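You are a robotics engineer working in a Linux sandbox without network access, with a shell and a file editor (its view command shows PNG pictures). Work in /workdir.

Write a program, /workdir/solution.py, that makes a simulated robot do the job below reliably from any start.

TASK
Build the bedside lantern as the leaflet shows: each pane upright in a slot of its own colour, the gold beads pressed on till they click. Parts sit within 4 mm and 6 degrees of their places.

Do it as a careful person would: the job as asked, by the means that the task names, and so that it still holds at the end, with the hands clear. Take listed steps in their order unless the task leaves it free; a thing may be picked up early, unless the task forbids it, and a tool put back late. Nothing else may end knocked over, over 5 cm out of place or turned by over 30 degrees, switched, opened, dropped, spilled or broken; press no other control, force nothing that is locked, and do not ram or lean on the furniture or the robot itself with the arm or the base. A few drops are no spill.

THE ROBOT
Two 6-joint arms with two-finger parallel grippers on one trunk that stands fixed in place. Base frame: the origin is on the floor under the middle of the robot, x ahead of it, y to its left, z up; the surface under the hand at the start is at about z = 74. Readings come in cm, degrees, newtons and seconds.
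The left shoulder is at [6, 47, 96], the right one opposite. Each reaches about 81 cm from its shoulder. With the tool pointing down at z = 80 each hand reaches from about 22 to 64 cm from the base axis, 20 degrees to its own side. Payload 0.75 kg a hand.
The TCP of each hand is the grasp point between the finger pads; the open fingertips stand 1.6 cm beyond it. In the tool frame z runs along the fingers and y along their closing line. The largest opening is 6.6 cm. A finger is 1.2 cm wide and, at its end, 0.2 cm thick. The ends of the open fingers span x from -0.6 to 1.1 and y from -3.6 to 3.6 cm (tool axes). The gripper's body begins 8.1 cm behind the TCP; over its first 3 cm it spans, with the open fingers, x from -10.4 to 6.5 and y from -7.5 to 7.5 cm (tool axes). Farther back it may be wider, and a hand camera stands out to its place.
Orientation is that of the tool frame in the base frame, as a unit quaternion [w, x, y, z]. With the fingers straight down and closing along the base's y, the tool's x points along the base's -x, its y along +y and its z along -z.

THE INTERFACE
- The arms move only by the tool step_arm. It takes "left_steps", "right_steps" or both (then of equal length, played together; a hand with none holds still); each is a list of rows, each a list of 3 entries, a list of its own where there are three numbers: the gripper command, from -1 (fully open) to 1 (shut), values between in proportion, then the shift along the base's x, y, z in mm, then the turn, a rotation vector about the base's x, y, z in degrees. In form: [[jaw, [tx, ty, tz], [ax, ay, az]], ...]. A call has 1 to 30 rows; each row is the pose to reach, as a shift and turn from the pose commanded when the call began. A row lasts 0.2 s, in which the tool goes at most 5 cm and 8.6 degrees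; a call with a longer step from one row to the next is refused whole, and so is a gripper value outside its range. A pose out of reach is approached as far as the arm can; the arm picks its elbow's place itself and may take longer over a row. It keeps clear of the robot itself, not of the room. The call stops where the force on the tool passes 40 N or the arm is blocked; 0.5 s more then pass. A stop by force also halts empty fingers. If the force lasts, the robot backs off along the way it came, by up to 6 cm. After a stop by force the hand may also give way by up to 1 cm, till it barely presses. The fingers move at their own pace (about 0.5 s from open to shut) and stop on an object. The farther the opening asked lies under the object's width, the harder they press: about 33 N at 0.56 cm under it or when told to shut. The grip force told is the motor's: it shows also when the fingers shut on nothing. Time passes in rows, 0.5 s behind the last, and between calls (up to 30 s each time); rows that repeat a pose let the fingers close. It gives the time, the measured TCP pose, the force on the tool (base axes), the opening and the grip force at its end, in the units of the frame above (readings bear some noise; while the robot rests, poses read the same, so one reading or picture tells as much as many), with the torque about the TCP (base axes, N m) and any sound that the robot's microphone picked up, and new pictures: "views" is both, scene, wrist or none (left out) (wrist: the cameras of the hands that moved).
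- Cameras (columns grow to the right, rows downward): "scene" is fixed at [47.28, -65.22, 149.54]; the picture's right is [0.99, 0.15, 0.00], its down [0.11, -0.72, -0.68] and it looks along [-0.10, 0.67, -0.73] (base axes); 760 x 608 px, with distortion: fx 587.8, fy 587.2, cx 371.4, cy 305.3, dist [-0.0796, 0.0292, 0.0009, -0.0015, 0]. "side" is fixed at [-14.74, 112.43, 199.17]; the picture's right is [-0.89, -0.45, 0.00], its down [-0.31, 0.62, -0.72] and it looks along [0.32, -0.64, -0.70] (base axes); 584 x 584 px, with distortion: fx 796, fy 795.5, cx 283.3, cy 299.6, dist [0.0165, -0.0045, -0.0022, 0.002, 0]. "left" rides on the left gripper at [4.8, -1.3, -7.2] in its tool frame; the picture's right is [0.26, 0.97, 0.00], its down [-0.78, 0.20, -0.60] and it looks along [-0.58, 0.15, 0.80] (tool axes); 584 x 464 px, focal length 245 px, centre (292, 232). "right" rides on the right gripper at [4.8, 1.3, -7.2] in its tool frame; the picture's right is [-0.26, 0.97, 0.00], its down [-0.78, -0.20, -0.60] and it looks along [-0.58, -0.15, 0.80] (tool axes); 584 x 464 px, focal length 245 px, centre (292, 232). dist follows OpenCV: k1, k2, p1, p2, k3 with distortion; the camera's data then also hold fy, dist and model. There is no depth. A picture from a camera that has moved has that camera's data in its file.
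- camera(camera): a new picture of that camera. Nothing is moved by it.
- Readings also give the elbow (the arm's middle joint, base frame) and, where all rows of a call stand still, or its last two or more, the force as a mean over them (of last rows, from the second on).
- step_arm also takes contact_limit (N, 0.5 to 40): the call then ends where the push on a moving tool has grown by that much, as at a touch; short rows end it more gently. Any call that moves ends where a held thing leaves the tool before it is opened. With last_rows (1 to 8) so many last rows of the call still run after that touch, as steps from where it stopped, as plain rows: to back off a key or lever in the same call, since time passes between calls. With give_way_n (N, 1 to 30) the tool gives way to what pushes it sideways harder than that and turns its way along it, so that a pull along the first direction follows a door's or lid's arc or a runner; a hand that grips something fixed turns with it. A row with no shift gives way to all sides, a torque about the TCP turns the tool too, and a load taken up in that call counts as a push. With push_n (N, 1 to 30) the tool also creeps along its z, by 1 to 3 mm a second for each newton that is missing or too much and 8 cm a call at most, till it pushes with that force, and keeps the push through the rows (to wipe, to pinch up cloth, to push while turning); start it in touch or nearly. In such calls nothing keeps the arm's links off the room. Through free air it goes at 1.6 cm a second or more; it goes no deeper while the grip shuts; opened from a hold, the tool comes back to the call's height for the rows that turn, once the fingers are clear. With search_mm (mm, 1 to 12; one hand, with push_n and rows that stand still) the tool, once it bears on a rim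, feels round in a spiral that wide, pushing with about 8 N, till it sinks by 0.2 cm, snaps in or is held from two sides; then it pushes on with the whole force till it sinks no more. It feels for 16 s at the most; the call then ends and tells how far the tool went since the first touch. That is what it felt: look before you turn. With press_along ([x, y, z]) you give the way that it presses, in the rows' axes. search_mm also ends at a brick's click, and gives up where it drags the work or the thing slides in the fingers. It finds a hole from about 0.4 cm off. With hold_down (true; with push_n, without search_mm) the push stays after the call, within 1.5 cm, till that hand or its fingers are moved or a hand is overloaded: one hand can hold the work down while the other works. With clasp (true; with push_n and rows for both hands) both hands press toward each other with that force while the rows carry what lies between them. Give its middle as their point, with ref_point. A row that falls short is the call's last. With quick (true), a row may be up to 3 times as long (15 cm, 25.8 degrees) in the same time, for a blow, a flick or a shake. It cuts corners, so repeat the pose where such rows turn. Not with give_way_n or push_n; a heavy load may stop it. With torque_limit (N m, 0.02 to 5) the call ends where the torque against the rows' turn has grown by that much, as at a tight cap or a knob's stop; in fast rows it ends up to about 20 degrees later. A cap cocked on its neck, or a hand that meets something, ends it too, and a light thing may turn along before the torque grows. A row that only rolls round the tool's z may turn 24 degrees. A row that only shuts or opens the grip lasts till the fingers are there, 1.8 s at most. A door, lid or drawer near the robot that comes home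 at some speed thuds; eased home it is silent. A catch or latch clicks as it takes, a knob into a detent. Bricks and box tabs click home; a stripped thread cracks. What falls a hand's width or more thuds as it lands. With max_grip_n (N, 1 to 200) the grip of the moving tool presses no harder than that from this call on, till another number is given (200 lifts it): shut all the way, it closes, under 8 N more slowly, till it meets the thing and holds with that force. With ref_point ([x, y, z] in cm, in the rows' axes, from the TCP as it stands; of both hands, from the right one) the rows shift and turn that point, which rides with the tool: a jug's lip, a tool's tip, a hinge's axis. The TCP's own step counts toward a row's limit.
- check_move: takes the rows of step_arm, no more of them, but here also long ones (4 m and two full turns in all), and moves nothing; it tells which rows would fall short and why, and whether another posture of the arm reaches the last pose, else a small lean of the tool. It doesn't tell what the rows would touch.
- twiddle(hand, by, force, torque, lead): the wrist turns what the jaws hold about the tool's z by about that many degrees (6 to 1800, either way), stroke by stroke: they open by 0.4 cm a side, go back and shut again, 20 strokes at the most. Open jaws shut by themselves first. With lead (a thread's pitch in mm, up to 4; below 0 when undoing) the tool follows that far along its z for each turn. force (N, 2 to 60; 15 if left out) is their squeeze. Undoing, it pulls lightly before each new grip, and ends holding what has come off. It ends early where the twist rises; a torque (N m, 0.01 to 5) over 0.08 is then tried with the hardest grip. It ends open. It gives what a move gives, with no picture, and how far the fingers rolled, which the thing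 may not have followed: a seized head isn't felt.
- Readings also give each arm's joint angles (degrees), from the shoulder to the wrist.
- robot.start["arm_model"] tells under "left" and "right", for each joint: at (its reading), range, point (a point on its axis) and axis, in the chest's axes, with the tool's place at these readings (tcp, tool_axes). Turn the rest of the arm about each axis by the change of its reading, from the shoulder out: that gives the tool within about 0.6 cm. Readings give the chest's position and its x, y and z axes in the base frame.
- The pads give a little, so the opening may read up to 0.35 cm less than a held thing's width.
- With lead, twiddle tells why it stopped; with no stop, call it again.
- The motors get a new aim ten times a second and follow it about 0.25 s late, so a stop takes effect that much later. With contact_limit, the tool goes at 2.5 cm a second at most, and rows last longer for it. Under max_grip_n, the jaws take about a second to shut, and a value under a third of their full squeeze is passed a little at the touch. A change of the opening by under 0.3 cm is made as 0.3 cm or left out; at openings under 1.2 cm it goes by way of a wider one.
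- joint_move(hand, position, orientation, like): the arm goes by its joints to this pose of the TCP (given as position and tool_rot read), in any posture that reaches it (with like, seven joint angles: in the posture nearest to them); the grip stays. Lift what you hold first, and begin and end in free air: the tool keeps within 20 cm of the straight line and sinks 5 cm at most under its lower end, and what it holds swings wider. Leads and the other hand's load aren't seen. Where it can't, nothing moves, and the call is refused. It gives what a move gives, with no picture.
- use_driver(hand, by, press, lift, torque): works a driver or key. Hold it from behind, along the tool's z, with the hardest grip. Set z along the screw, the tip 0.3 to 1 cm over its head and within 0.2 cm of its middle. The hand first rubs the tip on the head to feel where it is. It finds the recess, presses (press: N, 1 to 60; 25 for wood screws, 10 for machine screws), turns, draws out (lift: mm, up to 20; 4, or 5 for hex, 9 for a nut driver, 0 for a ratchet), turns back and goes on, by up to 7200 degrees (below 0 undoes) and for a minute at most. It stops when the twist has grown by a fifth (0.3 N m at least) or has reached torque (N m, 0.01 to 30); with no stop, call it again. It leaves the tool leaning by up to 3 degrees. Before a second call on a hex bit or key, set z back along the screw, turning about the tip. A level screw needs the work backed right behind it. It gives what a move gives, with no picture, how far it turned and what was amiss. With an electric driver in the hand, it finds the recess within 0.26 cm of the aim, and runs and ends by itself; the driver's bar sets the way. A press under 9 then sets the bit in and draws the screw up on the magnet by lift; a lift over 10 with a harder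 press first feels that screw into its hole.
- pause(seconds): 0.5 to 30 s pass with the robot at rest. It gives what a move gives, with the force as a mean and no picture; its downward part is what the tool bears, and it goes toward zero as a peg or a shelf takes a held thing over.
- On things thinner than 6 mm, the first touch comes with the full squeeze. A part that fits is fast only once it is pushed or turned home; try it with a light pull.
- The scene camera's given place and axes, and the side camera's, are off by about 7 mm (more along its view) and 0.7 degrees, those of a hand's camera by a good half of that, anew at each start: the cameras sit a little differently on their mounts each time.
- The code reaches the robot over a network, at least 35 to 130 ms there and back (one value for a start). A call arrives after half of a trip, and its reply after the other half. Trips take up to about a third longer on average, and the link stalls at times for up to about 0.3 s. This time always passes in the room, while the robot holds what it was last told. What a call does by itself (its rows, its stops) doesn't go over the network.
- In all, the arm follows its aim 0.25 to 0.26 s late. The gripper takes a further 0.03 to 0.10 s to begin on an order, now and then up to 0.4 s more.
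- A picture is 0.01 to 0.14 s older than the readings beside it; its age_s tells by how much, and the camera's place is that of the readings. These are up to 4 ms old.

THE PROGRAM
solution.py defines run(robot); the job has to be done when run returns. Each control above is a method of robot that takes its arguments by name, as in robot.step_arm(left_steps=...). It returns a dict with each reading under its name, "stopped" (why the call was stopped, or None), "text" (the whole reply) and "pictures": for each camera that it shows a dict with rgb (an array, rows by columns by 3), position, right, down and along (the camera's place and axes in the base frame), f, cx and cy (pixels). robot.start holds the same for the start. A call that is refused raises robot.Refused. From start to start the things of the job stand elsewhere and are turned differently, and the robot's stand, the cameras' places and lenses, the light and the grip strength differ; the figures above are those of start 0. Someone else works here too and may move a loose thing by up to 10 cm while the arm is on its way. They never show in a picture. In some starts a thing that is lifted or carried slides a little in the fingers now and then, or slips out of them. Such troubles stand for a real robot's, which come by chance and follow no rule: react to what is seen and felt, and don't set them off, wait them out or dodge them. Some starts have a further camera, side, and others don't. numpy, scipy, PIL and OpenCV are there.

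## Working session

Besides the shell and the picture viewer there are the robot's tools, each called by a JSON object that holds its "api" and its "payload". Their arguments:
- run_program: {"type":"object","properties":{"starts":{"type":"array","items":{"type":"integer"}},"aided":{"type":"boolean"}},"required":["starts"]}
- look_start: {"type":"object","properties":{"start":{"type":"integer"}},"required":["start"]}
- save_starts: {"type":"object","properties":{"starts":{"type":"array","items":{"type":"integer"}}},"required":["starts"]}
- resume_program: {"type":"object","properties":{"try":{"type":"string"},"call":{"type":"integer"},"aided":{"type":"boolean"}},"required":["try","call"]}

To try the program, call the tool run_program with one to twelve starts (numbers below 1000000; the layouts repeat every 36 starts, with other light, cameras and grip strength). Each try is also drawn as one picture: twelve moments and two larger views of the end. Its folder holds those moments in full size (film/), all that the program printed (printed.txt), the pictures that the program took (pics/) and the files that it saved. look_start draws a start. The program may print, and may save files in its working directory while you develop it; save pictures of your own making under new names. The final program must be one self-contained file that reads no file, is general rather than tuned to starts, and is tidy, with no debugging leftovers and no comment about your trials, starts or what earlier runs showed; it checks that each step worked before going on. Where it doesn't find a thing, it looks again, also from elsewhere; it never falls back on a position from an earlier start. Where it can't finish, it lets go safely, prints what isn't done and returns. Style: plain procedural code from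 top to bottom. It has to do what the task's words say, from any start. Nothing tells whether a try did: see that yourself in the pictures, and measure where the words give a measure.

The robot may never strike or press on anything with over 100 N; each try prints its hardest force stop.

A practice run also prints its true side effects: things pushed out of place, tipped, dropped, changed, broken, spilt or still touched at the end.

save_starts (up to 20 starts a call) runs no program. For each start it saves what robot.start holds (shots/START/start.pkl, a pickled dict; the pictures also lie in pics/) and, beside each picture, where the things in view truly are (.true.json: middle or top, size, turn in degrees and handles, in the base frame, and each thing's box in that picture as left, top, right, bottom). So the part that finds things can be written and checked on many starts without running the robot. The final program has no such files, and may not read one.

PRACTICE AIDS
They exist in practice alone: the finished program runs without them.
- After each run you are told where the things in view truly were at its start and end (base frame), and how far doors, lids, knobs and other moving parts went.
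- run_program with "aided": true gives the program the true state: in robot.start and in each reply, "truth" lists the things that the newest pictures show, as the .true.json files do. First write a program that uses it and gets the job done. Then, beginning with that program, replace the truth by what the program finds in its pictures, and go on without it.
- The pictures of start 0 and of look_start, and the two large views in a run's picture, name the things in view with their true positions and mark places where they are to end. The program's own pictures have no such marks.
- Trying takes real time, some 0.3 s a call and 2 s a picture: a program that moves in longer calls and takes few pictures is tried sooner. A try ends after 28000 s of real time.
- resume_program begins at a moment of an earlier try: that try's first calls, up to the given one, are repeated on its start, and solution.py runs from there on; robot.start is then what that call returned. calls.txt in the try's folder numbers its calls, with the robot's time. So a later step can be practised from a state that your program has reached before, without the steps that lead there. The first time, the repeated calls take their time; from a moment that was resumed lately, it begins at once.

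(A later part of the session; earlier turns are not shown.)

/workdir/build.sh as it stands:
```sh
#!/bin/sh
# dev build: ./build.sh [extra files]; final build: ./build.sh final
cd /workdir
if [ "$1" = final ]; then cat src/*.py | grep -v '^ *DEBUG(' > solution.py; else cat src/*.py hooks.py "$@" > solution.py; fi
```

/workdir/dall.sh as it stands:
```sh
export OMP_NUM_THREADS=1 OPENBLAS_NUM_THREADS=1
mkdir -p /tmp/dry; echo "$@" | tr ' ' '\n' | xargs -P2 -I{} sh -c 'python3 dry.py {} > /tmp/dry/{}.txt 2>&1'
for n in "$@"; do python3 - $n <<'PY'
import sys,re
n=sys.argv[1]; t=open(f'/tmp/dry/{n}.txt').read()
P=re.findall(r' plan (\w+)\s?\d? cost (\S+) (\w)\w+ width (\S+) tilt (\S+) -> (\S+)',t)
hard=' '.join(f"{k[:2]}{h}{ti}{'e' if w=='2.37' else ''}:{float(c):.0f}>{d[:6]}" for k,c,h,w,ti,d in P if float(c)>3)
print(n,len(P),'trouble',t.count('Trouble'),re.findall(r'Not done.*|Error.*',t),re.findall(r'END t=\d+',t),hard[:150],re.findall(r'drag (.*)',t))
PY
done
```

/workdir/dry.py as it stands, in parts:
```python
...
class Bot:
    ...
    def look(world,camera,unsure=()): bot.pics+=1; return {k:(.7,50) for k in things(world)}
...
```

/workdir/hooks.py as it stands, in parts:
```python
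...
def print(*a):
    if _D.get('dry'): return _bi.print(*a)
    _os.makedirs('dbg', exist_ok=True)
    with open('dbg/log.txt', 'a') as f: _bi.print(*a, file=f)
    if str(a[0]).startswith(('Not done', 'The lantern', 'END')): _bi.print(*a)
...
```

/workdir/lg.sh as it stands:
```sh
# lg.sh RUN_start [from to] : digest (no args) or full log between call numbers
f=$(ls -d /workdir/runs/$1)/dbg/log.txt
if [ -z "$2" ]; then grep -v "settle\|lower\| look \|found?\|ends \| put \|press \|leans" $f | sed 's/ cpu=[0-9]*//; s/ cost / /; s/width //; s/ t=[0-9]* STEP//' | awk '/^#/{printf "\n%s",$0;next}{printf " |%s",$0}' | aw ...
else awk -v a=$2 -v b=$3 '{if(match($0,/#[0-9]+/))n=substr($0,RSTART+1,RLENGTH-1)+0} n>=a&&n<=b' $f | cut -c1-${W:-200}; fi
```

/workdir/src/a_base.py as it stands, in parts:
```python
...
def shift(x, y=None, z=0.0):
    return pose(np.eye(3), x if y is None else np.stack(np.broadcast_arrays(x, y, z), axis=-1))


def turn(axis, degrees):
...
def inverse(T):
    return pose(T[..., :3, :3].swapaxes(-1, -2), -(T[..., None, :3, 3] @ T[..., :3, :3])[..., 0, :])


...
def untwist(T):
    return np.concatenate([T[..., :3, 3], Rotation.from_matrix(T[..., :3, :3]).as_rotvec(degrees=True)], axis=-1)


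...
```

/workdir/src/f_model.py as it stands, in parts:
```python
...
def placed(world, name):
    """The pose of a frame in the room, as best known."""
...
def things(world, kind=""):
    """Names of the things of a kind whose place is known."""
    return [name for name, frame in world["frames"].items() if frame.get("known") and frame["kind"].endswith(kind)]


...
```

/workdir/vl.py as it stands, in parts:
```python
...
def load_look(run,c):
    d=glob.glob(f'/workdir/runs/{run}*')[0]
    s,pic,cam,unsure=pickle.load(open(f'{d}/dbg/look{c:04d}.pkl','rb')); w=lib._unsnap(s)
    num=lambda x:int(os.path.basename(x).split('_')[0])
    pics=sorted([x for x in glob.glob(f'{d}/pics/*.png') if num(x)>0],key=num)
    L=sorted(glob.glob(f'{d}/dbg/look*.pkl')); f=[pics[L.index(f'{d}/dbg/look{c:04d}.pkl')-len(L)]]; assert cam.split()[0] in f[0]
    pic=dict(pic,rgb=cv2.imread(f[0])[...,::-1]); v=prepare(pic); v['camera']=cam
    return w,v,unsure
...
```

```bash
cd /workdir && export OMP_NUM_THREADS=1 OPENBLAS_NUM_THREADS=1; cat > rg.py <<'E'
# replays logged looks through look(); mode 'plain' reports events, 'board'/'plinth' shift the model first
from vl import *
import lib
mode,run,step=sys.argv[1],sys.argv[2],int(sys.argv[3]); hi=int(sys.argv[4]) if len(sys.argv)>4 else 9999
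ev=[]; lib.print=lambda *a: ev.append(a[0])
def D(tag,*a):
    if tag in('board','plinth'): ev.append('%s? %.2f %.2f/%d'%(tag,*a[1:4]))
    if tag=='ends' and a[3]<0: ev.append('flip %s %s'%(a[0],np.array(a[2])))
lib.DEBUG=D; rng=np.random.default_rng(0); t0=time.process_time(); n=0; res=[]
for f in sorted(glob.glob(f'runs/{run}/dbg/look*.pkl'))[::step]:
    c=int(f[-8:-4])
    if c>hi: break
    w,v,u=load_look(run,c); lib.take_picture=lambda w,c:v; ev.clear(); n+=1
    for b in things(w,'bead'): w['frames'][b]['evidence']=min(w['frames'][b]['evidence']/8,3)
    if mode!='plain':
        if c<46: continue
        T0=placed(w,mode); a=rng.uniform(0,360); fr=w['frames'][mode]
        fr['pose']=turn('z',a)@shift(rng.uniform(1,9),0)@turn('z',-a)@fr['pose']@turn('z',rng.normal()*(10 if mode=='plinth' else 3))
    fits=lib.look(w,v['camera'].split()[0],u)
    if mode!='plain':
        e=untwist(inverse(T0)@placed(w,mode)); ok=np.linalg.norm(e[:3])<.5 and abs(e[5])<3; moved=any('moved' in x for x in ev)
        res.append(v['camera'][0]+('+' if ok else '!' if moved else '-'))
        if moved and not ok: print(c,e,ev)
    elif ev: print(c,v['camera'][:5],ev)
print(run,n,'cpu/look %.2f'%((time.process_time()-t0)/n),' '.join(res))
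E
(python3 rg.py plain 020_start46 1 600; python3 rg.py plinth 020_start45 7) > /tmp/a.txt 2>&1 & (python3 rg.py plain 020_start71 1;  python3 rg.py board 020_start43 7; python3 rg.py plain 020_start62 1 305) > /tmp/b.txt 2>&1; wait; cat /tmp/a.txt /tmp/b.txt | cut -c1-230
```

```text
7 side  ['plinth? 0.12 0.11/137']
9 left  ['plinth? 0.31 0.59/99']
15 left  ['plinth? 0.46 0.55/232']
33 right ['flip bead 4 [-0.47  0.17 12.    0.53]']
37 right ['flip bead 5 [-0.62  0.49 15.    0.67]']
41 right ['flip bead 5 [-0.61  0.81 32.    0.63]']
266 right ['flip bead 1 [-0.75  0.75 12.    0.59]']
269 right ['flip bead 1 [-0.76  0.74 12.    0.65]']
277 right ['flip bead 1 [-0.76  0.78 12.    0.65]']
349 right ['flip bead 5 [-0.81  0.82 28.    0.6 ]']
414 left  ['plinth? 0.68 0.33/90']
418 left  ['plinth? 0.66 0.29/82']
426 left  ['plinth? 0.69 0.28/79']
471 right ['flip bead 1 [-0.6   0.54 15.    0.61]']
478 right ['flip bead 1 [-0.72  0.8  26.    0.66]']
486 right ['flip bead 1 [-0.66  0.4  17.    0.68]']
555 right ['flip bead 1 [-0.84  0.81 37.    0.65]']
571 right ['flip bead 4 [ 0.5   0.   34.    0.61]']
576 right ['flip bead 4 [ 0.56  0.01 33.    0.59]']
580 right ['flip bead 4 [ 0.51  0.   36.    0.6 ]']
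020_start46 214 cpu/look 0.16 
020_start45 39 cpu/look 0.69 r- l+ l- r+ l+ r+ l+ r- r- r+ l+ l- l- l- l+ l- l- s+ r+ r+ r- l- l- s+ r- r- l- r+ l- r- l- l- l- r- r- r-
15 left  ['plinth? 0.53 0.63/183']
32 right ['flip bead 1 [-0.64  0.78 13.    0.66]']
36 right ['flip bead 0 [-0.46  0.19 11.    0.67]']
51 right ['flip bead 0 [-0.55  0.7  21.    0.66]']
020_start71 311 cpu/look 0.14 
020_start43 37 cpu/look 1.28 r- s+ l+ r+ r- r+ r+ s+ l+ l+ l- r+ l+ s+ l- r- r+ l+ l- r- r+ l+ r- s+ l- r+ l- r+ r+ l+ r+ l- r- r+
6 scene ['plinth? 0.12 0.14/258']
15 left  ['plinth? 0.48 0.58/175']
18 left  ['flip bead 0 [-0.5   0.19 10.    0.68]']
40 right ['flip bead 0 [-0.55  0.33 13.    0.73]']
49 right ['flip bead 0 [-0.75  0.81 19.    0.65]']
59 right ['flip bead 0 [-0.81  0.81 17.    0.66]']
101 right ['flip bead 0 [-0.84  0.8  19.    0.64]']
104 right ['flip bead 0 [-0.84  0.8  19.    0.64]']
112 right ['flip bead 0 [-0.84  0.8  19.    0.63]']
126 right ['plinth? 0.73 0.68/97', 'The plinth has moved.']
305 right ['plinth? 0.08 0.09/106']
020_start62 106 cpu/look 0.16 
```

```bash
cd /workdir && export OMP_NUM_THREADS=1 OPENBLAS_NUM_THREADS=1; ./build.sh && sh dall.sh 3 5
```

```text
3 21 trouble 0 [] ['END t=976'] por15:3>stand0 ber105:3>pin4 []
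5 21 trouble 0 [] ['END t=937'] por15:3>stand0 []
```

{"api": "run_program", "payload": {"starts": [38,39,41,42,44,47,48,49,51,52]}}

```text
start 38: the program ran to its end; ended at 1342 s after 890 calls; force stops 0; side effects: none; picture: runs/021_start38/film.png
truly, at the start (base frame, cm): lantern plinth middle [56.4, 4.6, 76.5], turned -91.0 degrees; electric candle middle [66.0, -10.8, 78.0], turned -85.0 degrees; lantern post middle [43.1, -10.2, 81.7], turned -91.0 degrees; lantern post middle [43.0, -14.6, 81.7], turned -91.0 degrees; lantern post middle [42.9, -19.0, 81.7], turned -91.0 degrees; lantern post middle [42.8, -23.4, 81.7], turned -91.0 degrees; lantern post middle [42.7, -27.8, 81.7], turned -91.0 degrees; lantern post middle [42.7, -32.2, 81.7], turned -91.0 degrees; green pane middle [47.3, 40.8, 80.4], turned -91.0 degrees; blue pane middle [47.1, 31.8, 80.4], turned -91.0 degrees; orange pane middle [47.0, 22.8, 80.4], turned -91.0 degrees; green pane middle [62.1, 31.5, 80.4], turned -91.0 degrees; blue pane middle [62.0, 22.5, 80.4], turned -91.0 degrees; orange pane middle [62.3, 40.5, 80.4], turned -91.0 degrees; lantern roof middle [59.6, -31.8, 77.4], turned -118.0 degrees; gold bead middle [34.4, 2.9, 74.8], turned -151.0 degrees
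truly, at the end (base frame, cm): lantern plinth middle [56.4, 4.4, 76.5], turned -91.0 degrees; electric candle middle [56.3, 4.4, 80.0], turned -85.0 degrees; lantern post middle [63.0, 0.4, 83.7], turned 11.0 degrees; lantern post middle [63.1, 8.2, 83.7], turned -57.0 degrees; lantern post middle [49.6, 8.4, 83.7], turned 32.0 degrees; lantern post middle [56.2, -3.4, 83.7], turned 11.0 degrees; lantern post middle [49.5, 0.6, 83.7], turned -150.0 degrees; lantern post middle [56.5, 12.2, 83.7], turned -35.0 degrees; green pane middle [53.3, 9.9, 82.4], turned 29.0 degrees; blue pane middle [50.1, 4.5, 82.4], turned -91.0 degrees; orange pane middle [52.8, -1.4, 82.4], turned 149.0 degrees; green pane middle [59.3, -1.1, 82.4], turned -151.0 degrees; blue pane middle [63.1, 4.3, 82.4], turned -92.0 degrees; orange pane middle [59.9, 10.2, 82.4], turned -31.0 degrees; lantern roof middle [56.3, 4.4, 91.2], turned -151.0 degrees; gold bead middle [56.2, -3.4, 90.2], turned 37.0 degrees
Not done: green pane, blue pane, green pane.
END t=1342 cpu=68 calls=890

start 39: the program ran to its end; ended at 901 s after 442 calls; force stops 0; side effects: none; picture: runs/021_start39/film.png
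truly, at the start (base frame, cm): lantern plinth middle [51.5, 3.0, 76.5], turned -90.0 degrees; electric candle middle [59.4, -14.2, 78.0], turned -131.0 degrees; lantern post middle [38.5, -12.0, 81.7], turned -90.0 degrees; lantern post middle [38.5, -16.4, 81.7], turned -90.0 degrees; lantern post middle [38.5, -20.8, 81.7], turned -90.0 degrees; lantern post middle [38.5, -25.2, 81.7], turned -90.0 degrees; lantern post middle [38.5, -29.6, 81.7], turned -90.0 degrees; lantern post middle [38.5, -34.0, 81.7], turned -90.0 degrees; green pane middle [41.8, 39.0, 80.4], turned -90.0 degrees; blue pane middle [41.8, 30.0, 80.4], turned -90.0 degrees; orange pane middle [41.8, 21.0, 80.4], turned -90.0 degrees; green pane middle [56.8, 30.0, 80.4], turned -90.0 degrees; blue pane middle [56.8, 21.0, 80.4], turned -90.0 degrees; orange pane middle [56.8, 39.0, 80.4], turned -90.0 degrees; lantern roof middle [56.6, -35.1, 77.4], turned -79.0 degrees; gold bead middle [34.3, 19.5, 75.4], turned 70.0 degrees
truly, at the end (base frame, cm): lantern plinth middle [51.2, 3.4, 76.5], turned -90.0 degrees; electric candle middle [49.0, 0.1, 78.5], turned 65.0 degrees; lantern post middle [38.5, -12.0, 81.7], turned -90.0 degrees; lantern post middle [38.5, -16.4, 81.7], turned -90.0 degrees; lantern post middle [38.5, -20.8, 81.7], turned -90.0 degrees; lantern post middle [38.5, -25.2, 81.7], turned -90.0 degrees; lantern post middle [38.5, -29.6, 81.7], turned -90.0 degrees; lantern post middle [38.5, -34.0, 81.7], turned -90.0 degrees; green pane middle [41.7, 39.0, 80.4], turned -90.0 degrees; blue pane middle [41.7, 30.0, 80.4], turned -90.0 degrees; orange pane middle [41.7, 21.0, 80.4], turned -90.0 degrees; green pane middle [54.5, -2.5, 82.4], turned -150.0 degrees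; blue pane middle [65.8, -8.4, 74.7], turned 99.0 degrees; orange pane middle [47.8, -2.5, 82.4], turned 150.0 degrees; lantern roof middle [56.6, -35.1, 77.4], turned -79.0 degrees; gold bead middle [34.3, 19.5, 75.4], turned 70.0 degrees
Not done: candle, blue pane, orange pane, green pane, blue pane, post, post, post, post, post, post, roof, bead, bead, bead, bead, bead, bead.
END t=901 cpu=61 calls=442

start 41: the program ran to its end; ended at 1253 s after 842 calls; force stops 0; side effects: none; picture: runs/021_start41/film.png
truly, at the start (base frame, cm): lantern plinth middle [51.5, 3.0, 76.5], turned -90.0 degrees; electric candle middle [62.3, -12.6, 78.0], turned 69.0 degrees; lantern post middle [38.5, -12.0, 81.7], turned -90.0 degrees; lantern post middle [38.5, -16.4, 81.7], turned -90.0 degrees; lantern post middle [38.5, -20.8, 81.7], turned -90.0 degrees; lantern post middle [38.5, -25.2, 81.7], turned -90.0 degrees; lantern post middle [38.5, -29.6, 81.7], turned -90.0 degrees; lantern post middle [38.5, -34.0, 81.7], turned -90.0 degrees; green pane middle [41.8, 39.0, 80.4], turned -90.0 degrees; blue pane middle [41.8, 30.0, 80.4], turned -90.0 degrees; orange pane middle [41.8, 21.0, 80.4], turned -90.0 degrees; green pane middle [56.8, 30.0, 80.4], turned -90.0 degrees; blue pane middle [56.8, 21.0, 80.4], turned -90.0 degrees; orange pane middle [56.8, 39.0, 80.4], turned -90.0 degrees; lantern roof middle [55.1, -31.3, 77.4], turned 161.0 degrees; gold bead middle [35.1, -13.0, 75.4], turned 47.0 degrees
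truly, at the end (base frame, cm): lantern plinth middle [51.5, 3.0, 76.5], turned -90.0 degrees; lantern post middle [58.2, -0.9, 83.7], turned 13.0 degrees; lantern post middle [51.5, 10.8, 83.7], turned -55.0 degrees; lantern post middle [44.7, 6.9, 83.7], turned -10.0 degrees; lantern post middle [58.3, 6.9, 83.7], turned -79.0 degrees; lantern post middle [51.4, -4.8, 83.7], turned 12.0 degrees; lantern post middle [44.7, -0.9, 83.7], turned -4.0 degrees; green pane middle [45.3, 22.3, 75.8], turned 33.0 degrees; blue pane middle [44.7, 3.0, 82.4], turned -90.0 degrees; orange pane middle [54.6, 8.5, 82.4], turned -30.0 degrees; blue pane middle [58.2, 3.0, 82.4], turned -90.0 degrees; orange pane middle [48.2, -2.4, 82.4], turned 150.0 degrees; lantern roof middle [51.4, 2.9, 91.3], turned 90.0 degrees; gold bead middle [58.3, 6.9, 90.2], turned 113.0 degrees; gold bead middle [51.5, 10.8, 90.2], turned 98.0 degrees; gold bead middle [44.7, -0.9, 90.2], turned 90.0 degrees
Not done: orange pane, green pane, orange pane, green pane.
END t=1253 cpu=67 calls=842

start 42: the program ran to its end; ended at 246 s after 103 calls; force stops 0; side effects: none; picture: runs/021_start42/film.png
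truly, at the start (base frame, cm): lantern plinth middle [45.2, 13.5, 76.5], turned -89.0 degrees; electric candle middle [57.3, -4.0, 78.0], turned 4.0 degrees; lantern post middle [32.5, -1.8, 81.7], turned -89.0 degrees; lantern post middle [32.6, -6.2, 81.7], turned -89.0 degrees; lantern post middle [32.6, -10.6, 81.7], turned -89.0 degrees; lantern post middle [32.7, -15.0, 81.7], turned -89.0 degrees; lantern post middle [32.8, -19.4, 81.7], turned -89.0 degrees; lantern post middle [32.9, -23.8, 81.7], turned -89.0 degrees; green pane middle [34.9, 49.3, 80.4], turned -89.0 degrees; blue pane middle [35.0, 40.3, 80.4], turned -89.0 degrees; orange pane middle [35.2, 31.3, 80.4], turned -89.0 degrees; green pane middle [50.0, 40.5, 80.4], turned -89.0 degrees; blue pane middle [50.2, 31.5, 80.4], turned -89.0 degrees; orange pane middle [49.9, 49.5, 80.4], turned -89.0 degrees; lantern roof middle [49.7, -22.3, 77.4], turned 25.0 degrees; gold bead middle [28.8, 42.1, 75.4], turned -50.0 degrees
truly, at the end (base frame, cm): lantern plinth middle [45.2, 13.5, 76.5], turned -89.0 degrees; electric candle middle [57.3, -4.0, 78.0], turned 4.0 degrees; lantern post middle [32.5, -1.8, 81.7], turned -89.0 degrees; lantern post middle [32.6, -6.2, 81.7], turned -89.0 degrees; lantern post middle [32.6, -10.6, 81.7], turned -89.0 degrees; lantern post middle [32.7, -15.0, 81.7], turned -89.0 degrees; lantern post middle [32.8, -19.4, 81.7], turned -89.0 degrees; lantern post middle [32.9, -23.8, 81.7], turned -89.0 degrees; green pane middle [34.9, 49.3, 80.4], turned -89.0 degrees; blue pane middle [35.0, 40.3, 80.4], turned -89.0 degrees; orange pane middle [35.2, 31.3, 80.4], turned -89.0 degrees; green pane middle [50.0, 40.5, 80.4], turned -89.0 degrees; blue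 pane middle [50.2, 31.5, 80.4], turned -89.0 degrees; orange pane middle [49.9, 49.5, 80.4], turned -89.0 degrees; lantern roof middle [49.7, -22.3, 77.4], turned 25.0 degrees; gold bead middle [28.8, 42.1, 75.4], turned -50.0 degrees
Not done: candle, blue pane, orange pane, green pane, blue pane, orange pane, green pane, post, post, post, post, post, post, roof, bead, bead, bead, bead, bead, bead.
END t=246 cpu=21 calls=103

start 44: the program ran to its end; ended at 1442 s after 951 calls; force stops 5, the hardest at 47 N; side effects: none; picture: runs/021_start44/film.png
truly, at the start (base frame, cm): lantern plinth middle [44.0, 9.2, 76.5], turned -9.0 degrees; electric candle middle [53.4, -5.3, 78.0], turned 80.0 degrees; lantern post middle [33.4, -5.2, 81.7], turned -91.0 degrees; lantern post middle [33.3, -9.6, 81.7], turned -91.0 degrees; lantern post middle [33.2, -14.0, 81.7], turned -91.0 degrees; lantern post middle [33.2, -18.4, 81.7], turned -91.0 degrees; lantern post middle [33.1, -22.8, 81.7], turned -91.0 degrees; lantern post middle [33.1, -27.2, 81.7], turned -91.0 degrees; green pane middle [37.4, 45.7, 80.4], turned -91.0 degrees; blue pane middle [37.2, 36.7, 80.4], turned -91.0 degrees; orange pane middle [37.1, 27.7, 80.4], turned -91.0 degrees; green pane middle [52.2, 36.5, 80.4], turned -91.0 degrees; blue pane middle [52.1, 27.5, 80.4], turned -91.0 degrees; orange pane middle [52.4, 45.5, 80.4], turned -91.0 degrees; lantern roof middle [53.8, -25.2, 77.4], turned -14.0 degrees; gold bead middle [42.5, -3.3, 75.4], turned 5.0 degrees
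truly, at the end (base frame, cm): lantern plinth middle [44.0, 9.2, 76.5], turned -9.0 degrees; lantern post middle [46.8, 1.9, 83.7], turned -85.0 degrees; lantern post middle [41.2, 16.5, 83.7], turned -70.0 degrees; lantern post middle [36.3, 10.4, 83.7], turned -145.0 degrees; lantern post middle [51.7, 7.9, 83.7], turned -99.0 degrees; lantern post middle [39.1, 3.1, 83.7], turned -7.0 degrees; lantern post middle [49.0, 15.2, 83.7], turned -40.0 degrees; green pane middle [37.7, 6.8, 82.4], turned -69.0 degrees; blue pane middle [45.1, 15.9, 82.4], turned -9.0 degrees; green pane middle [50.3, 11.6, 82.4], turned -69.0 degrees; blue pane middle [42.9, 2.5, 82.4], turned -9.0 degrees; orange pane middle [49.3, 5.0, 82.4], turned -129.0 degrees; lantern roof middle [44.1, 9.2, 91.3], turned 111.0 degrees; gold bead middle [36.3, 10.4, 90.2], turned -137.0 degrees; gold bead middle [49.0, 15.2, 90.2], turned 89.0 degrees; gold bead middle [46.8, 1.9, 90.2], turned 163.0 degrees
The lantern is built.
END t=1442 cpu=90 calls=951

start 47: the program ran to its end; ended at 1252 s after 851 calls; force stops 0; side effects: none; picture: runs/021_start47/film.png
truly, at the start (base frame, cm): lantern plinth middle [51.5, 8.0, 76.5], turned -90.0 degrees; electric candle middle [53.2, -6.7, 78.0], turned -178.0 degrees; lantern post middle [38.5, -7.0, 81.7], turned -90.0 degrees; lantern post middle [38.5, -11.4, 81.7], turned -90.0 degrees; lantern post middle [38.5, -15.8, 81.7], turned -90.0 degrees; lantern post middle [38.5, -20.2, 81.7], turned -90.0 degrees; lantern post middle [38.5, -24.6, 81.7], turned -90.0 degrees; lantern post middle [38.5, -29.0, 81.7], turned -90.0 degrees; green pane middle [41.8, 44.0, 80.4], turned -90.0 degrees; blue pane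 middle [41.8, 35.0, 80.4], turned -90.0 degrees; orange pane middle [41.8, 26.0, 80.4], turned -90.0 degrees; green pane middle [56.8, 35.0, 80.4], turned -90.0 degrees; blue pane middle [56.8, 26.0, 80.4], turned -90.0 degrees; orange pane middle [56.8, 44.0, 80.4], turned -90.0 degrees; lantern roof middle [53.1, -24.6, 77.4], turned -90.0 degrees; gold bead middle [51.3, 27.7, 75.4], turned -83.0 degrees
truly, at the end (base frame, cm): lantern plinth middle [51.5, 8.0, 76.5], turned -90.0 degrees; electric candle middle [51.5, 7.9, 80.0], turned -113.0 degrees; lantern post middle [51.5, 0.2, 83.7], turned 0.0 degrees; lantern post middle [58.2, 11.9, 83.7], turned -60.0 degrees; lantern post middle [58.3, 4.1, 83.7], turned -60.0 degrees; lantern post middle [44.8, 11.9, 83.7], turned 15.0 degrees; lantern post middle [51.5, 15.8, 83.7], turned -43.0 degrees; lantern post middle [44.8, 4.1, 83.7], turned 1.0 degrees; green pane middle [48.1, 13.9, 82.4], turned 30.0 degrees; blue pane middle [44.7, 8.0, 82.4], turned -89.0 degrees; orange pane middle [54.8, 13.9, 82.4], turned -30.0 degrees; green pane middle [55.0, 2.2, 82.4], turned -150.0 degrees; blue pane middle [58.3, 8.0, 82.4], turned -90.0 degrees; orange pane middle [48.1, 2.2, 82.4], turned -30.0 degrees; lantern roof middle [51.5, 8.0, 91.3], turned -150.0 degrees; gold bead middle [58.2, 11.9, 90.2], turned 67.0 degrees
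Not done: blue pane.
END t=1252 cpu=63 calls=851

start 48: the program ran to its end; ended at 1279 s after 850 calls; force stops 0; side effects: none; picture: runs/021_start48/film.png
truly, at the start (base frame, cm): lantern plinth middle [51.5, -7.0, 76.5], turned -90.0 degrees; electric candle middle [56.9, -21.1, 78.0], turned -166.0 degrees; lantern post middle [38.5, -22.0, 81.7], turned -90.0 degrees; lantern post middle [38.5, -26.4, 81.7], turned -90.0 degrees; lantern post middle [38.5, -30.8, 81.7], turned -90.0 degrees; lantern post middle [38.5, -35.2, 81.7], turned -90.0 degrees; lantern post middle [38.5, -39.6, 81.7], turned -90.0 degrees; lantern post middle [38.5, -44.0, 81.7], turned -90.0 degrees; green pane middle [41.8, 29.0, 80.4], turned -90.0 degrees; blue pane middle [41.8, 20.0, 80.4], turned -90.0 degrees; orange pane middle [41.8, 11.0, 80.4], turned -90.0 degrees; green pane middle [56.8, 20.0, 80.4], turned -90.0 degrees; blue pane middle [56.8, 11.0, 80.4], turned -90.0 degrees; orange pane middle [56.8, 29.0, 80.4], turned -90.0 degrees; lantern roof middle [56.9, -40.5, 77.4], turned -14.0 degrees; gold bead middle [47.7, 17.3, 75.4], turned 115.0 degrees
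truly, at the end (base frame, cm): lantern plinth middle [51.5, -7.0, 76.5], turned -90.0 degrees; electric candle middle [51.5, -7.0, 80.0], turned -127.0 degrees; lantern post middle [58.3, -3.1, 83.7], turned 14.0 degrees; lantern post middle [58.3, -10.9, 83.7], turned 0.0 degrees; lantern post middle [51.5, 0.8, 83.7], turned 0.0 degrees; lantern post middle [51.5, -14.8, 83.7], turned -73.0 degrees; lantern post middle [44.7, -3.1, 83.7], turned 16.0 degrees; lantern post middle [44.8, -10.9, 83.7], turned -45.0 degrees; green pane middle [48.0, -1.2, 82.4], turned -150.0 degrees; blue pane middle [58.7, -7.0, 82.4], turned 90.0 degrees; orange pane middle [48.3, -12.4, 82.4], turned 150.0 degrees; green pane middle [54.9, -12.9, 82.4], turned -150.0 degrees; blue pane middle [44.8, -7.0, 82.4], turned -90.0 degrees; orange pane middle [54.9, -1.1, 82.4], turned -30.0 degrees; lantern roof middle [51.6, -7.0, 91.3], turned 90.0 degrees; gold bead middle [51.5, 0.8, 90.2], turned 67.0 degrees
Not done: orange pane.
END t=1279 cpu=66 calls=850

start 49: the program ran to its end; ended at 1188 s after 809 calls; force stops 0; side effects: none; picture: runs/021_start49/film.png
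truly, at the start (base frame, cm): lantern plinth middle [51.5, 8.0, 76.5], turned -90.0 degrees; electric candle middle [59.5, -6.5, 78.0], turned -90.0 degrees; lantern post middle [38.5, -7.0, 81.7], turned -90.0 degrees; lantern post middle [38.5, -11.4, 81.7], turned -90.0 degrees; lantern post middle [38.5, -15.8, 81.7], turned -90.0 degrees; lantern post middle [38.5, -20.2, 81.7], turned -90.0 degrees; lantern post middle [38.5, -24.6, 81.7], turned -90.0 degrees; lantern post middle [38.5, -29.0, 81.7], turned -90.0 degrees; green pane middle [41.8, 44.0, 80.4], turned -90.0 degrees; blue pane middle [41.8, 35.0, 80.4], turned -90.0 degrees; orange pane middle [41.8, 26.0, 80.4], turned -90.0 degrees; green pane middle [56.8, 35.0, 80.4], turned -90.0 degrees; blue pane middle [56.8, 26.0, 80.4], turned -90.0 degrees; orange pane middle [56.8, 44.0, 80.4], turned -90.0 degrees; lantern roof middle [55.4, -30.0, 77.4], turned 42.0 degrees; gold bead middle [29.7, -3.3, 74.8], turned -146.0 degrees
truly, at the end (base frame, cm): lantern plinth middle [51.5, 8.0, 76.5], turned -90.0 degrees; electric candle middle [51.5, 8.0, 80.0], turned -63.0 degrees; lantern post middle [51.5, 0.2, 83.7], turned -15.0 degrees; lantern post middle [58.3, 4.1, 83.7], turned -44.0 degrees; lantern post middle [58.3, 11.9, 83.7], turned -46.0 degrees; lantern post middle [51.5, 15.8, 83.7], turned -121.0 degrees; lantern post middle [44.8, 4.1, 83.7], turned 0.0 degrees; lantern post middle [44.8, 11.9, 83.7], turned -166.0 degrees; green pane middle [48.2, 13.9, 82.4], turned 30.0 degrees; blue pane middle [44.8, 7.9, 82.4], turned -89.0 degrees; orange pane middle [54.9, 13.9, 82.4], turned -30.0 degrees; green pane middle [54.8, 2.1, 82.4], turned -150.0 degrees; blue pane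 middle [58.3, 8.0, 82.4], turned -90.0 degrees; orange pane middle [48.1, 2.1, 82.4], turned -30.0 degrees; lantern roof middle [51.6, 8.0, 91.2], turned 149.0 degrees; gold bead middle [58.3, 11.9, 90.2], turned -157.0 degrees
The lantern is built.
END t=1188 cpu=64 calls=809

start 51: the program ran to its end; ended at 1359 s after 907 calls; force stops 0; side effects: none; picture: runs/021_start51/film.png
truly, at the start (base frame, cm): lantern plinth middle [56.5, 3.0, 76.5], turned -90.0 degrees; electric candle middle [63.9, -18.4, 78.0], turned 127.0 degrees; lantern post middle [43.5, -12.0, 81.7], turned -90.0 degrees; lantern post middle [43.5, -16.4, 81.7], turned -90.0 degrees; lantern post middle [43.5, -20.8, 81.7], turned -90.0 degrees; lantern post middle [43.5, -25.2, 81.7], turned -90.0 degrees; lantern post middle [43.5, -29.6, 81.7], turned -90.0 degrees; lantern post middle [43.5, -34.0, 81.7], turned -90.0 degrees; green pane middle [46.8, 39.0, 80.4], turned -90.0 degrees; blue pane middle [46.8, 30.0, 80.4], turned -90.0 degrees; orange pane middle [46.8, 21.0, 80.4], turned -90.0 degrees; green pane middle [61.8, 30.0, 80.4], turned -90.0 degrees; blue pane middle [61.8, 21.0, 80.4], turned -90.0 degrees; orange pane middle [61.8, 39.0, 80.4], turned -90.0 degrees; lantern roof middle [63.5, -35.2, 77.4], turned 117.0 degrees; gold bead middle [44.1, 36.8, 75.4], turned -72.0 degrees
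truly, at the end (base frame, cm): lantern plinth middle [56.5, 3.0, 76.5], turned -90.0 degrees; lantern post middle [63.3, -0.9, 83.7], turned 11.0 degrees; lantern post middle [63.3, 6.9, 83.7], turned -46.0 degrees; lantern post middle [56.5, -4.8, 83.7], turned 0.0 degrees; lantern post middle [49.8, 6.8, 83.7], turned 11.0 degrees; lantern post middle [49.8, -1.0, 83.7], turned 12.0 degrees; lantern post middle [56.5, 10.8, 83.7], turned -14.0 degrees; green pane middle [53.2, 8.9, 82.4], turned 30.0 degrees; blue pane middle [49.7, 3.0, 82.4], turned -90.0 degrees; orange pane middle [53.1, -2.9, 82.4], turned -29.0 degrees; green pane middle [59.9, -2.9, 82.4], turned -150.0 degrees; lantern roof middle [56.6, 3.0, 91.2], turned -150.0 degrees; gold bead middle [56.5, 10.8, 90.2], turned 113.0 degrees; gold bead middle [63.3, 6.9, 90.2], turned 158.0 degrees; gold bead middle [63.3, -0.9, 90.2], turned -176.0 degrees; gold bead middle [49.8, -0.9, 90.2], turned -53.0 degrees
The lantern is built.
END t=1359 cpu=70 calls=907

start 52: the program ran to its end; ended at 1668 s after 934 calls; force stops 0; side effects: ln pane5 on the floor; picture: runs/021_start52/film.png
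truly, at the start (base frame, cm): lantern plinth middle [57.0, 8.2, 76.5], turned 91.0 degrees; electric candle middle [61.5, -5.4, 78.0], turned 83.0 degrees; lantern post middle [42.9, -10.4, 81.7], turned -91.0 degrees; lantern post middle [42.9, -14.8, 81.7], turned -91.0 degrees; lantern post middle [42.8, -19.2, 81.7], turned -91.0 degrees; lantern post middle [42.7, -23.6, 81.7], turned -91.0 degrees; lantern post middle [42.6, -28.0, 81.7], turned -91.0 degrees; lantern post middle [42.6, -32.4, 81.7], turned -91.0 degrees; green pane middle [47.1, 40.6, 80.4], turned -91.0 degrees; blue pane middle [46.9, 31.6, 80.4], turned -91.0 degrees; orange pane middle [46.7, 22.6, 80.4], turned -91.0 degrees; green pane middle [61.9, 31.3, 80.4], turned -91.0 degrees; blue pane middle [61.7, 22.3, 80.4], turned -91.0 degrees; orange pane middle [62.1, 40.3, 80.4], turned -91.0 degrees; lantern roof middle [57.0, -28.3, 77.4], turned -64.0 degrees; gold bead middle [42.8, 5.8, 75.4], turned 62.0 degrees
truly, at the end (base frame, cm): lantern plinth middle [56.9, 8.1, 76.5], turned 90.0 degrees; electric candle middle [57.0, 8.1, 80.0], turned 55.0 degrees; lantern post middle [63.7, 4.2, 83.7], turned -100.0 degrees; lantern post middle [56.9, 0.3, 83.7], turned 10.0 degrees; lantern post middle [56.9, 15.9, 83.7], turned -102.0 degrees; lantern post middle [50.2, 4.2, 83.7], turned 11.0 degrees; lantern post middle [42.6, -28.0, 81.7], turned -91.0 degrees; lantern post middle [50.2, 12.0, 83.7], turned -147.0 degrees; green pane middle [53.2, 14.3, 82.4], turned 30.0 degrees; blue pane middle [50.2, 8.0, 82.4], turned -90.0 degrees; orange pane middle [60.0, 13.6, 82.4], turned -30.0 degrees; green pane middle [60.1, 2.7, 82.4], turned -150.0 degrees; blue pane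 middle [64.1, 8.1, 82.4], turned -90.0 degrees; orange pane middle [28.5, 18.3, 0.2], turned -115.0 degrees; lantern roof middle [57.4, -21.2, 77.4], turned -66.0 degrees; gold bead middle [42.9, 5.8, 75.4], turned 62.0 degrees
Not done: blue pane, orange pane, green pane, orange pane, green pane, post, roof, bead, bead, bead, bead, bead, bead.
END t=1668 cpu=94 calls=934
```

```bash
cd /workdir; for s in 38 47 48; do echo == $s; grep "leans" runs/021_start$s/dbg/log.txt | sed 's/\/?//g' | awk '{$1="";print}' | cut -c1-70 | awk 'NR%2==1' | head -14; N=100 W=170 sh lg.sh 021_start$s | grep -i "pane [0-9]\|trouble\|moved\|not where" ; done
```

```text
== 38
 t= 204 0.1 . . . . .
 t= 327 -0.1 . . . . 0.0
 t= 430 -0.2 0.0 . . 0.3 -0.0
 t= 518 -0.2 -0.2 0.2 0.0 -0.1 -0.1
 t= 623 -0.3 -0.3 0.1 -0.0 0.3 0.1
 t= 727 -0.3 -0.1 0.0 0.1 0.1 0.1
 t= 832 -0.2 0.5 -4.4 5.0 0.1 -4.8
 t= 894 -0.1 0.5 -4.8 -5.1 -0.1 -4.8
 t= 992 -0.4 0.3 -4.6 -5.1 -0.4 -4.9
 t=1080 -0.7 0.7 -4.8 -4.3 0.4 -4.9
 t=1192 -0.7 1.4 -4.0 -5.0 -0.4 -4.9
 t=1274 -0.7 1.3 -4.4 -4.8 -0.1 -4.9
#78 blue pane slot0 | plan pane 3 3.69 left 5.63 tilt 68 -> slot0
#113 orange pane slot1 | plan pane 4 3.98 left 0.52 tilt 30 -> slot3 |The green pane met the rim; aiming again.
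#153 orange pane slot1 | plan pane 4 0.75 right 0.52 tilt 52 -> slot5 |The green pane met the rim; aiming again. |The green pane met the rim; aiming again.
#202 orange pane slot1 | plan pane 5 0.71 left 0.52 tilt 45 -> slot1 |The blue pane is not where it was.
#237 green pane slot2 | plan pane 0 0.64 left 0.52 tilt 45 -> slot4
#301 green pane slot2 | plan pane 2 1.10 left 5.63 tilt -30 -> slot2
#535 post socket3 | plan pane 1 2.53 right 0.52 tilt 45 -> slot3 |Trouble: the straight way is out of reach.
== 47
 t= 203 . . . . . 0.0
 t= 296 -0.2 . 0.3 . . 0.1
 t= 405 -0.1 . 0.2 -0.0 0.3 0.2
 t= 494 -0.2 -0.3 -0.1 0.1 0.1 0.1
 t= 606 -0.1 0.1 0.0 0.2 -0.0 0.2
 t= 695 -0.1 -0.1 0.1 0.2 0.2 0.2
 t= 799 -0.2 0.1 0.1 0.1 0.0 0.2
 t= 888 -0.4 0.6 0.3 0.5 0.7 0.1
 t= 982 -0.4 0.6 0.3 0.7 0.3 0.0
 t=1087 -0.4 -2.1 1.8 0.6 0.1 -0.5
 t=1188 3.6 -2.1 1.8 0.1 -0.1 0.5
 t=1246 3.6 -2.1 -0.6 0.8 0.2 -0.5
#80 blue pane slot0 | plan pane 4 0.89 left 5.63 tilt 30 -> slot5
#153 orange pane slot1 | plan pane 2 0.19 left 0.52 tilt 15 -> slot2
== 48
 t= 208 . -0.4 . . . .
 t= 310 2.2 . -0.0 . . .
 t= 377 -0.0 . . . . -0.8
 t= 472 0.0 . . -0.1 -1.6 -0.4
 t= 570 0.0 0.0 0.1 0.0 -1.6 -0.2
 t= 663 -0.1 -0.2 0.3 0.0 -1.7 -0.0
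 t= 759 -0.0 0.0 -0.2 -0.1 -1.8 -0.0
 t= 858 -0.1 0.1 -0.2 0.0 -2.6 -0.0
 t= 955 -0.1 0.3 0.1 0.2 -2.6 0.3
 t=1072 -0.1 0.1 0.2 0.7 -2.2 0.4
 t=1181 -0.1 0.2 0.2 0.5 -4.7 1.1
 t=1267 -0.1 0.1 -0.0 -0.2 -4.5 1.1
#82 blue pane slot0 | plan pane 1 4.41 left 0.52 tilt 45 -> slot1
#117 blue pane slot0 | plan pane 1 0.63 right 5.63 tilt 45 -> slot0
#153 orange pane slot1 | plan pane 4 3.43 left 5.63 tilt 30 -> slot2
#191 orange pane slot1 | plan pane 1 0.83 right 5.63 tilt 52 -> slot0
#277 orange pane slot1 | plan pane 3 0.66 left 0.52 tilt 45 -> slot3
#344 green pane slot2 | plan pane 2 0.94 left 5.63 tilt 30 -> slot2
```

```bash
cd /workdir && cat > lean.py <<'E'
import sys,re,glob,numpy as np
tot={}
for d in sorted(sum([glob.glob('runs/%s*'%a) for a in sys.argv[1:]],[])):
    try: L=open(d+'/dbg/log.txt').read().split('\n')
    except: continue
    last=None; ops=[]; out=[]; pl=None; mv=0; call=0
    for l in L:
        m=re.match(r' plan (\w+) ?\d? cost \S+ (\w)\w+ width (\S+) tilt (\S+) -> (\S+)',l)
        if m: ops.append('%s-%s%s>%s'%(m[1],m[2],m[4],m[5][:7])); tot[m[1]]=tot.get(m[1],0)+1
        if 'met the rim' in l: ops.append('RIM')
        if l.startswith('Trouble'): ops.append('TR')
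        m=re.match(r' put .* plinth \[(.*)\]',l)
        if m:
            p=np.array(m[1].split(),float); mv=0 if pl is None else np.linalg.norm((p-pl)[:2]); pl=p
            if mv>.12: ops.append('shove%.2f'%mv)
        m=re.match(r'#(\d+) t=',l)
        if m: call=m[1]
        if 'leans' in l:
            v=np.array([np.nan if x=='.' else float(x.split('/')[0]) for x in re.sub(r'.*t= *\d+','',l).split()])
            ch=[] if last is None else [(k,v[k]) for k in range(6) if abs(v[k])>3 and not abs(v[k]-last[k])<2]
            if ch or any('shove' in o for o in ops): out.append('#%s %s %s'%(call,' '.join(ops),' '.join('[%d:%.1f]'%c for c in ch)))
            last=v; ops=[]
    print(d[5:],' | '.join(out))
print(tot)
E
python3 lean.py 020_start43 020_start45 020_start71 021
```

```text
020_start43 
020_start45 #267 pane-l15>slot2 [2:-5.0]
020_start71 #193 shove1.94 bead-r-180>spare[- candle-r45>ring pane-l45>slot1 RIM  | #474 post-r-60>socket1 [2:-3.5]
021_start38 #535 post-l45>socket1 RIM [2:-4.4] [3:5.0] [5:-4.8] | #578 post-r45>socket3 [3:-5.1] | #749 bead-l45>pin0 shove0.14 
021_start39 #144 pane-l45>slot5 [5:4.8] | #199 pane-l45>slot4 shove0.54 [5:5.0]
021_start41 #508 post-r30>socket3 [1:-4.7] [5:4.7] | #837 bead-r30>pin3 [2:-6.0]
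021_start42 
021_start44 
021_start47 #753 bead-r-180>spare[ [0:3.6]
021_start48 #788 bead-l68>pin3 [4:-4.7]
021_start49 #178 pane-l15>slot2 [2:-5.4] | #279 pane-l30>slot1 [1:-5.0]
021_start51 #144 pane-l30>slot3 [3:-3.9] | #659 shove0.14 
021_start52 #127 pane-l60>slot0 [0:-4.9] | #286 pane-l30>slot2 [2:-4.2] | #497 pane-l45>slot4 [5:-4.7] | #568 post-r45>socket3 [0:3.9] [2:5.5] | #695 pane-l15>slot2 TR [1:-5.2]
{'candle': 12, 'pane': 95, 'post': 70, 'roof': 10, 'bead': 93}
```

```bash
cd /workdir && for s in 39 42; do echo == $s; N=14 W=420 sh lg.sh 021_start$s; done; grep "found?" runs/021_start42/dbg/log.txt | head -24 | cut -c1-90
```

```text
== 39
  (x1)
#44 candle ring | plan candle 0.40 right 3.79 tilt 45 -> ring
#82 blue pane slot0 | plan pane 3 1.79 left 5.63 tilt 52 -> slot0
#114 orange pane slot1 | plan pane 4 2.41 left 5.63 tilt 45 -> slot5
#144 orange pane slot1 | plan pane 4 0.64 right 0.52 tilt 45 -> slot5 |   #156 step_arm: heard: thud
#163 orange pane slot1 | plan pane 5 0.43 left 0.52 tilt 45 -> slot4 |The blue pane is not where it was. |The candle is not where it was.
#199 candle ring | plan pane 4 0.87 right 0.52 tilt 45 -> slot5
#328 candle ring |Not done: candle, blue pane, orange pane, green pane, blue pane, post, post, post, post, post, post, roof, bead, bead, bead, bead, bead, bead. |END t=901 calls=442
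== 42
  (x1)
#45 candle ring |The candle is not where it was. |Not done: candle, blue pane, orange pane, green pane, blue pane, orange pane, green pane, post, post, post, post, post, post, roof, bead, bead, bead, bead, bead, bead. |END t=246 calls=103
    found? candle scene 0.50 0.42/11 [22.4  67.77 75.89]
    found? candle scene 0.53 0.26/21 [22.23 69.08 75.89]
    found? plinth side  0.18 0.19/264 [ 48.81 -22.    76.73]
    found? roof side  0.61 0.58/180 [ 48.98 -22.1   77.43]
    found? candle side  0.34 0.41/45 [40.25  8.77 76.48]
    found? candle side  0.39 0.21/14 [52.69 56.49 75.87]
    found? candle side  0.87 0.00/4 [46.72 59.27 75.87]
    found? candle side  0.11 0.09/19 [ 34.7  -31.16  75.89]
    found? candle side  0.39 0.36/45 [52.67 14.58 76.49]
    found? candle side  0.18 0.16/24 [ 36.98 -30.65  75.9 ]
    found? candle side  0.41 0.25/39 [22.68 42.38 75.86]
    found? candle left  0.26 0.15/50 [41.74 70.15 75.9 ]
    found? candle left  0.25 0.22/56 [24.35 65.36 75.87]
    found? candle left  0.26 0.14/53 [45.81 68.86 75.88]
    found? candle left  0.48 0.48/30 [22.77 45.12 75.88]
    found? candle left  0.59 0.47/17 [45.91 58.35 75.89]
    found? candle left  0.60 0.00/0 [64.86 38.02 75.93]
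    found? plinth left  0.52 0.58/230 [45.21 13.33 76.76]
    found? candle left  0.38 0.26/26 [53.41 12.03 76.54]
    found? bead 0 left  0.77 0.68/47 [27.69 36.87 75.47]
    found? candle left  0.10 0.06/46 [46.66 57.49 75.9 ]
    found? bead 1 left  0.87 0.72/26 [28.78 41.92 75.46]
    found? bead 2 left  0.95 0.70/24 [45.33 37.1  75.49]
    found? candle left  0.28 0.22/7 [65.64 40.66 75.92]
```

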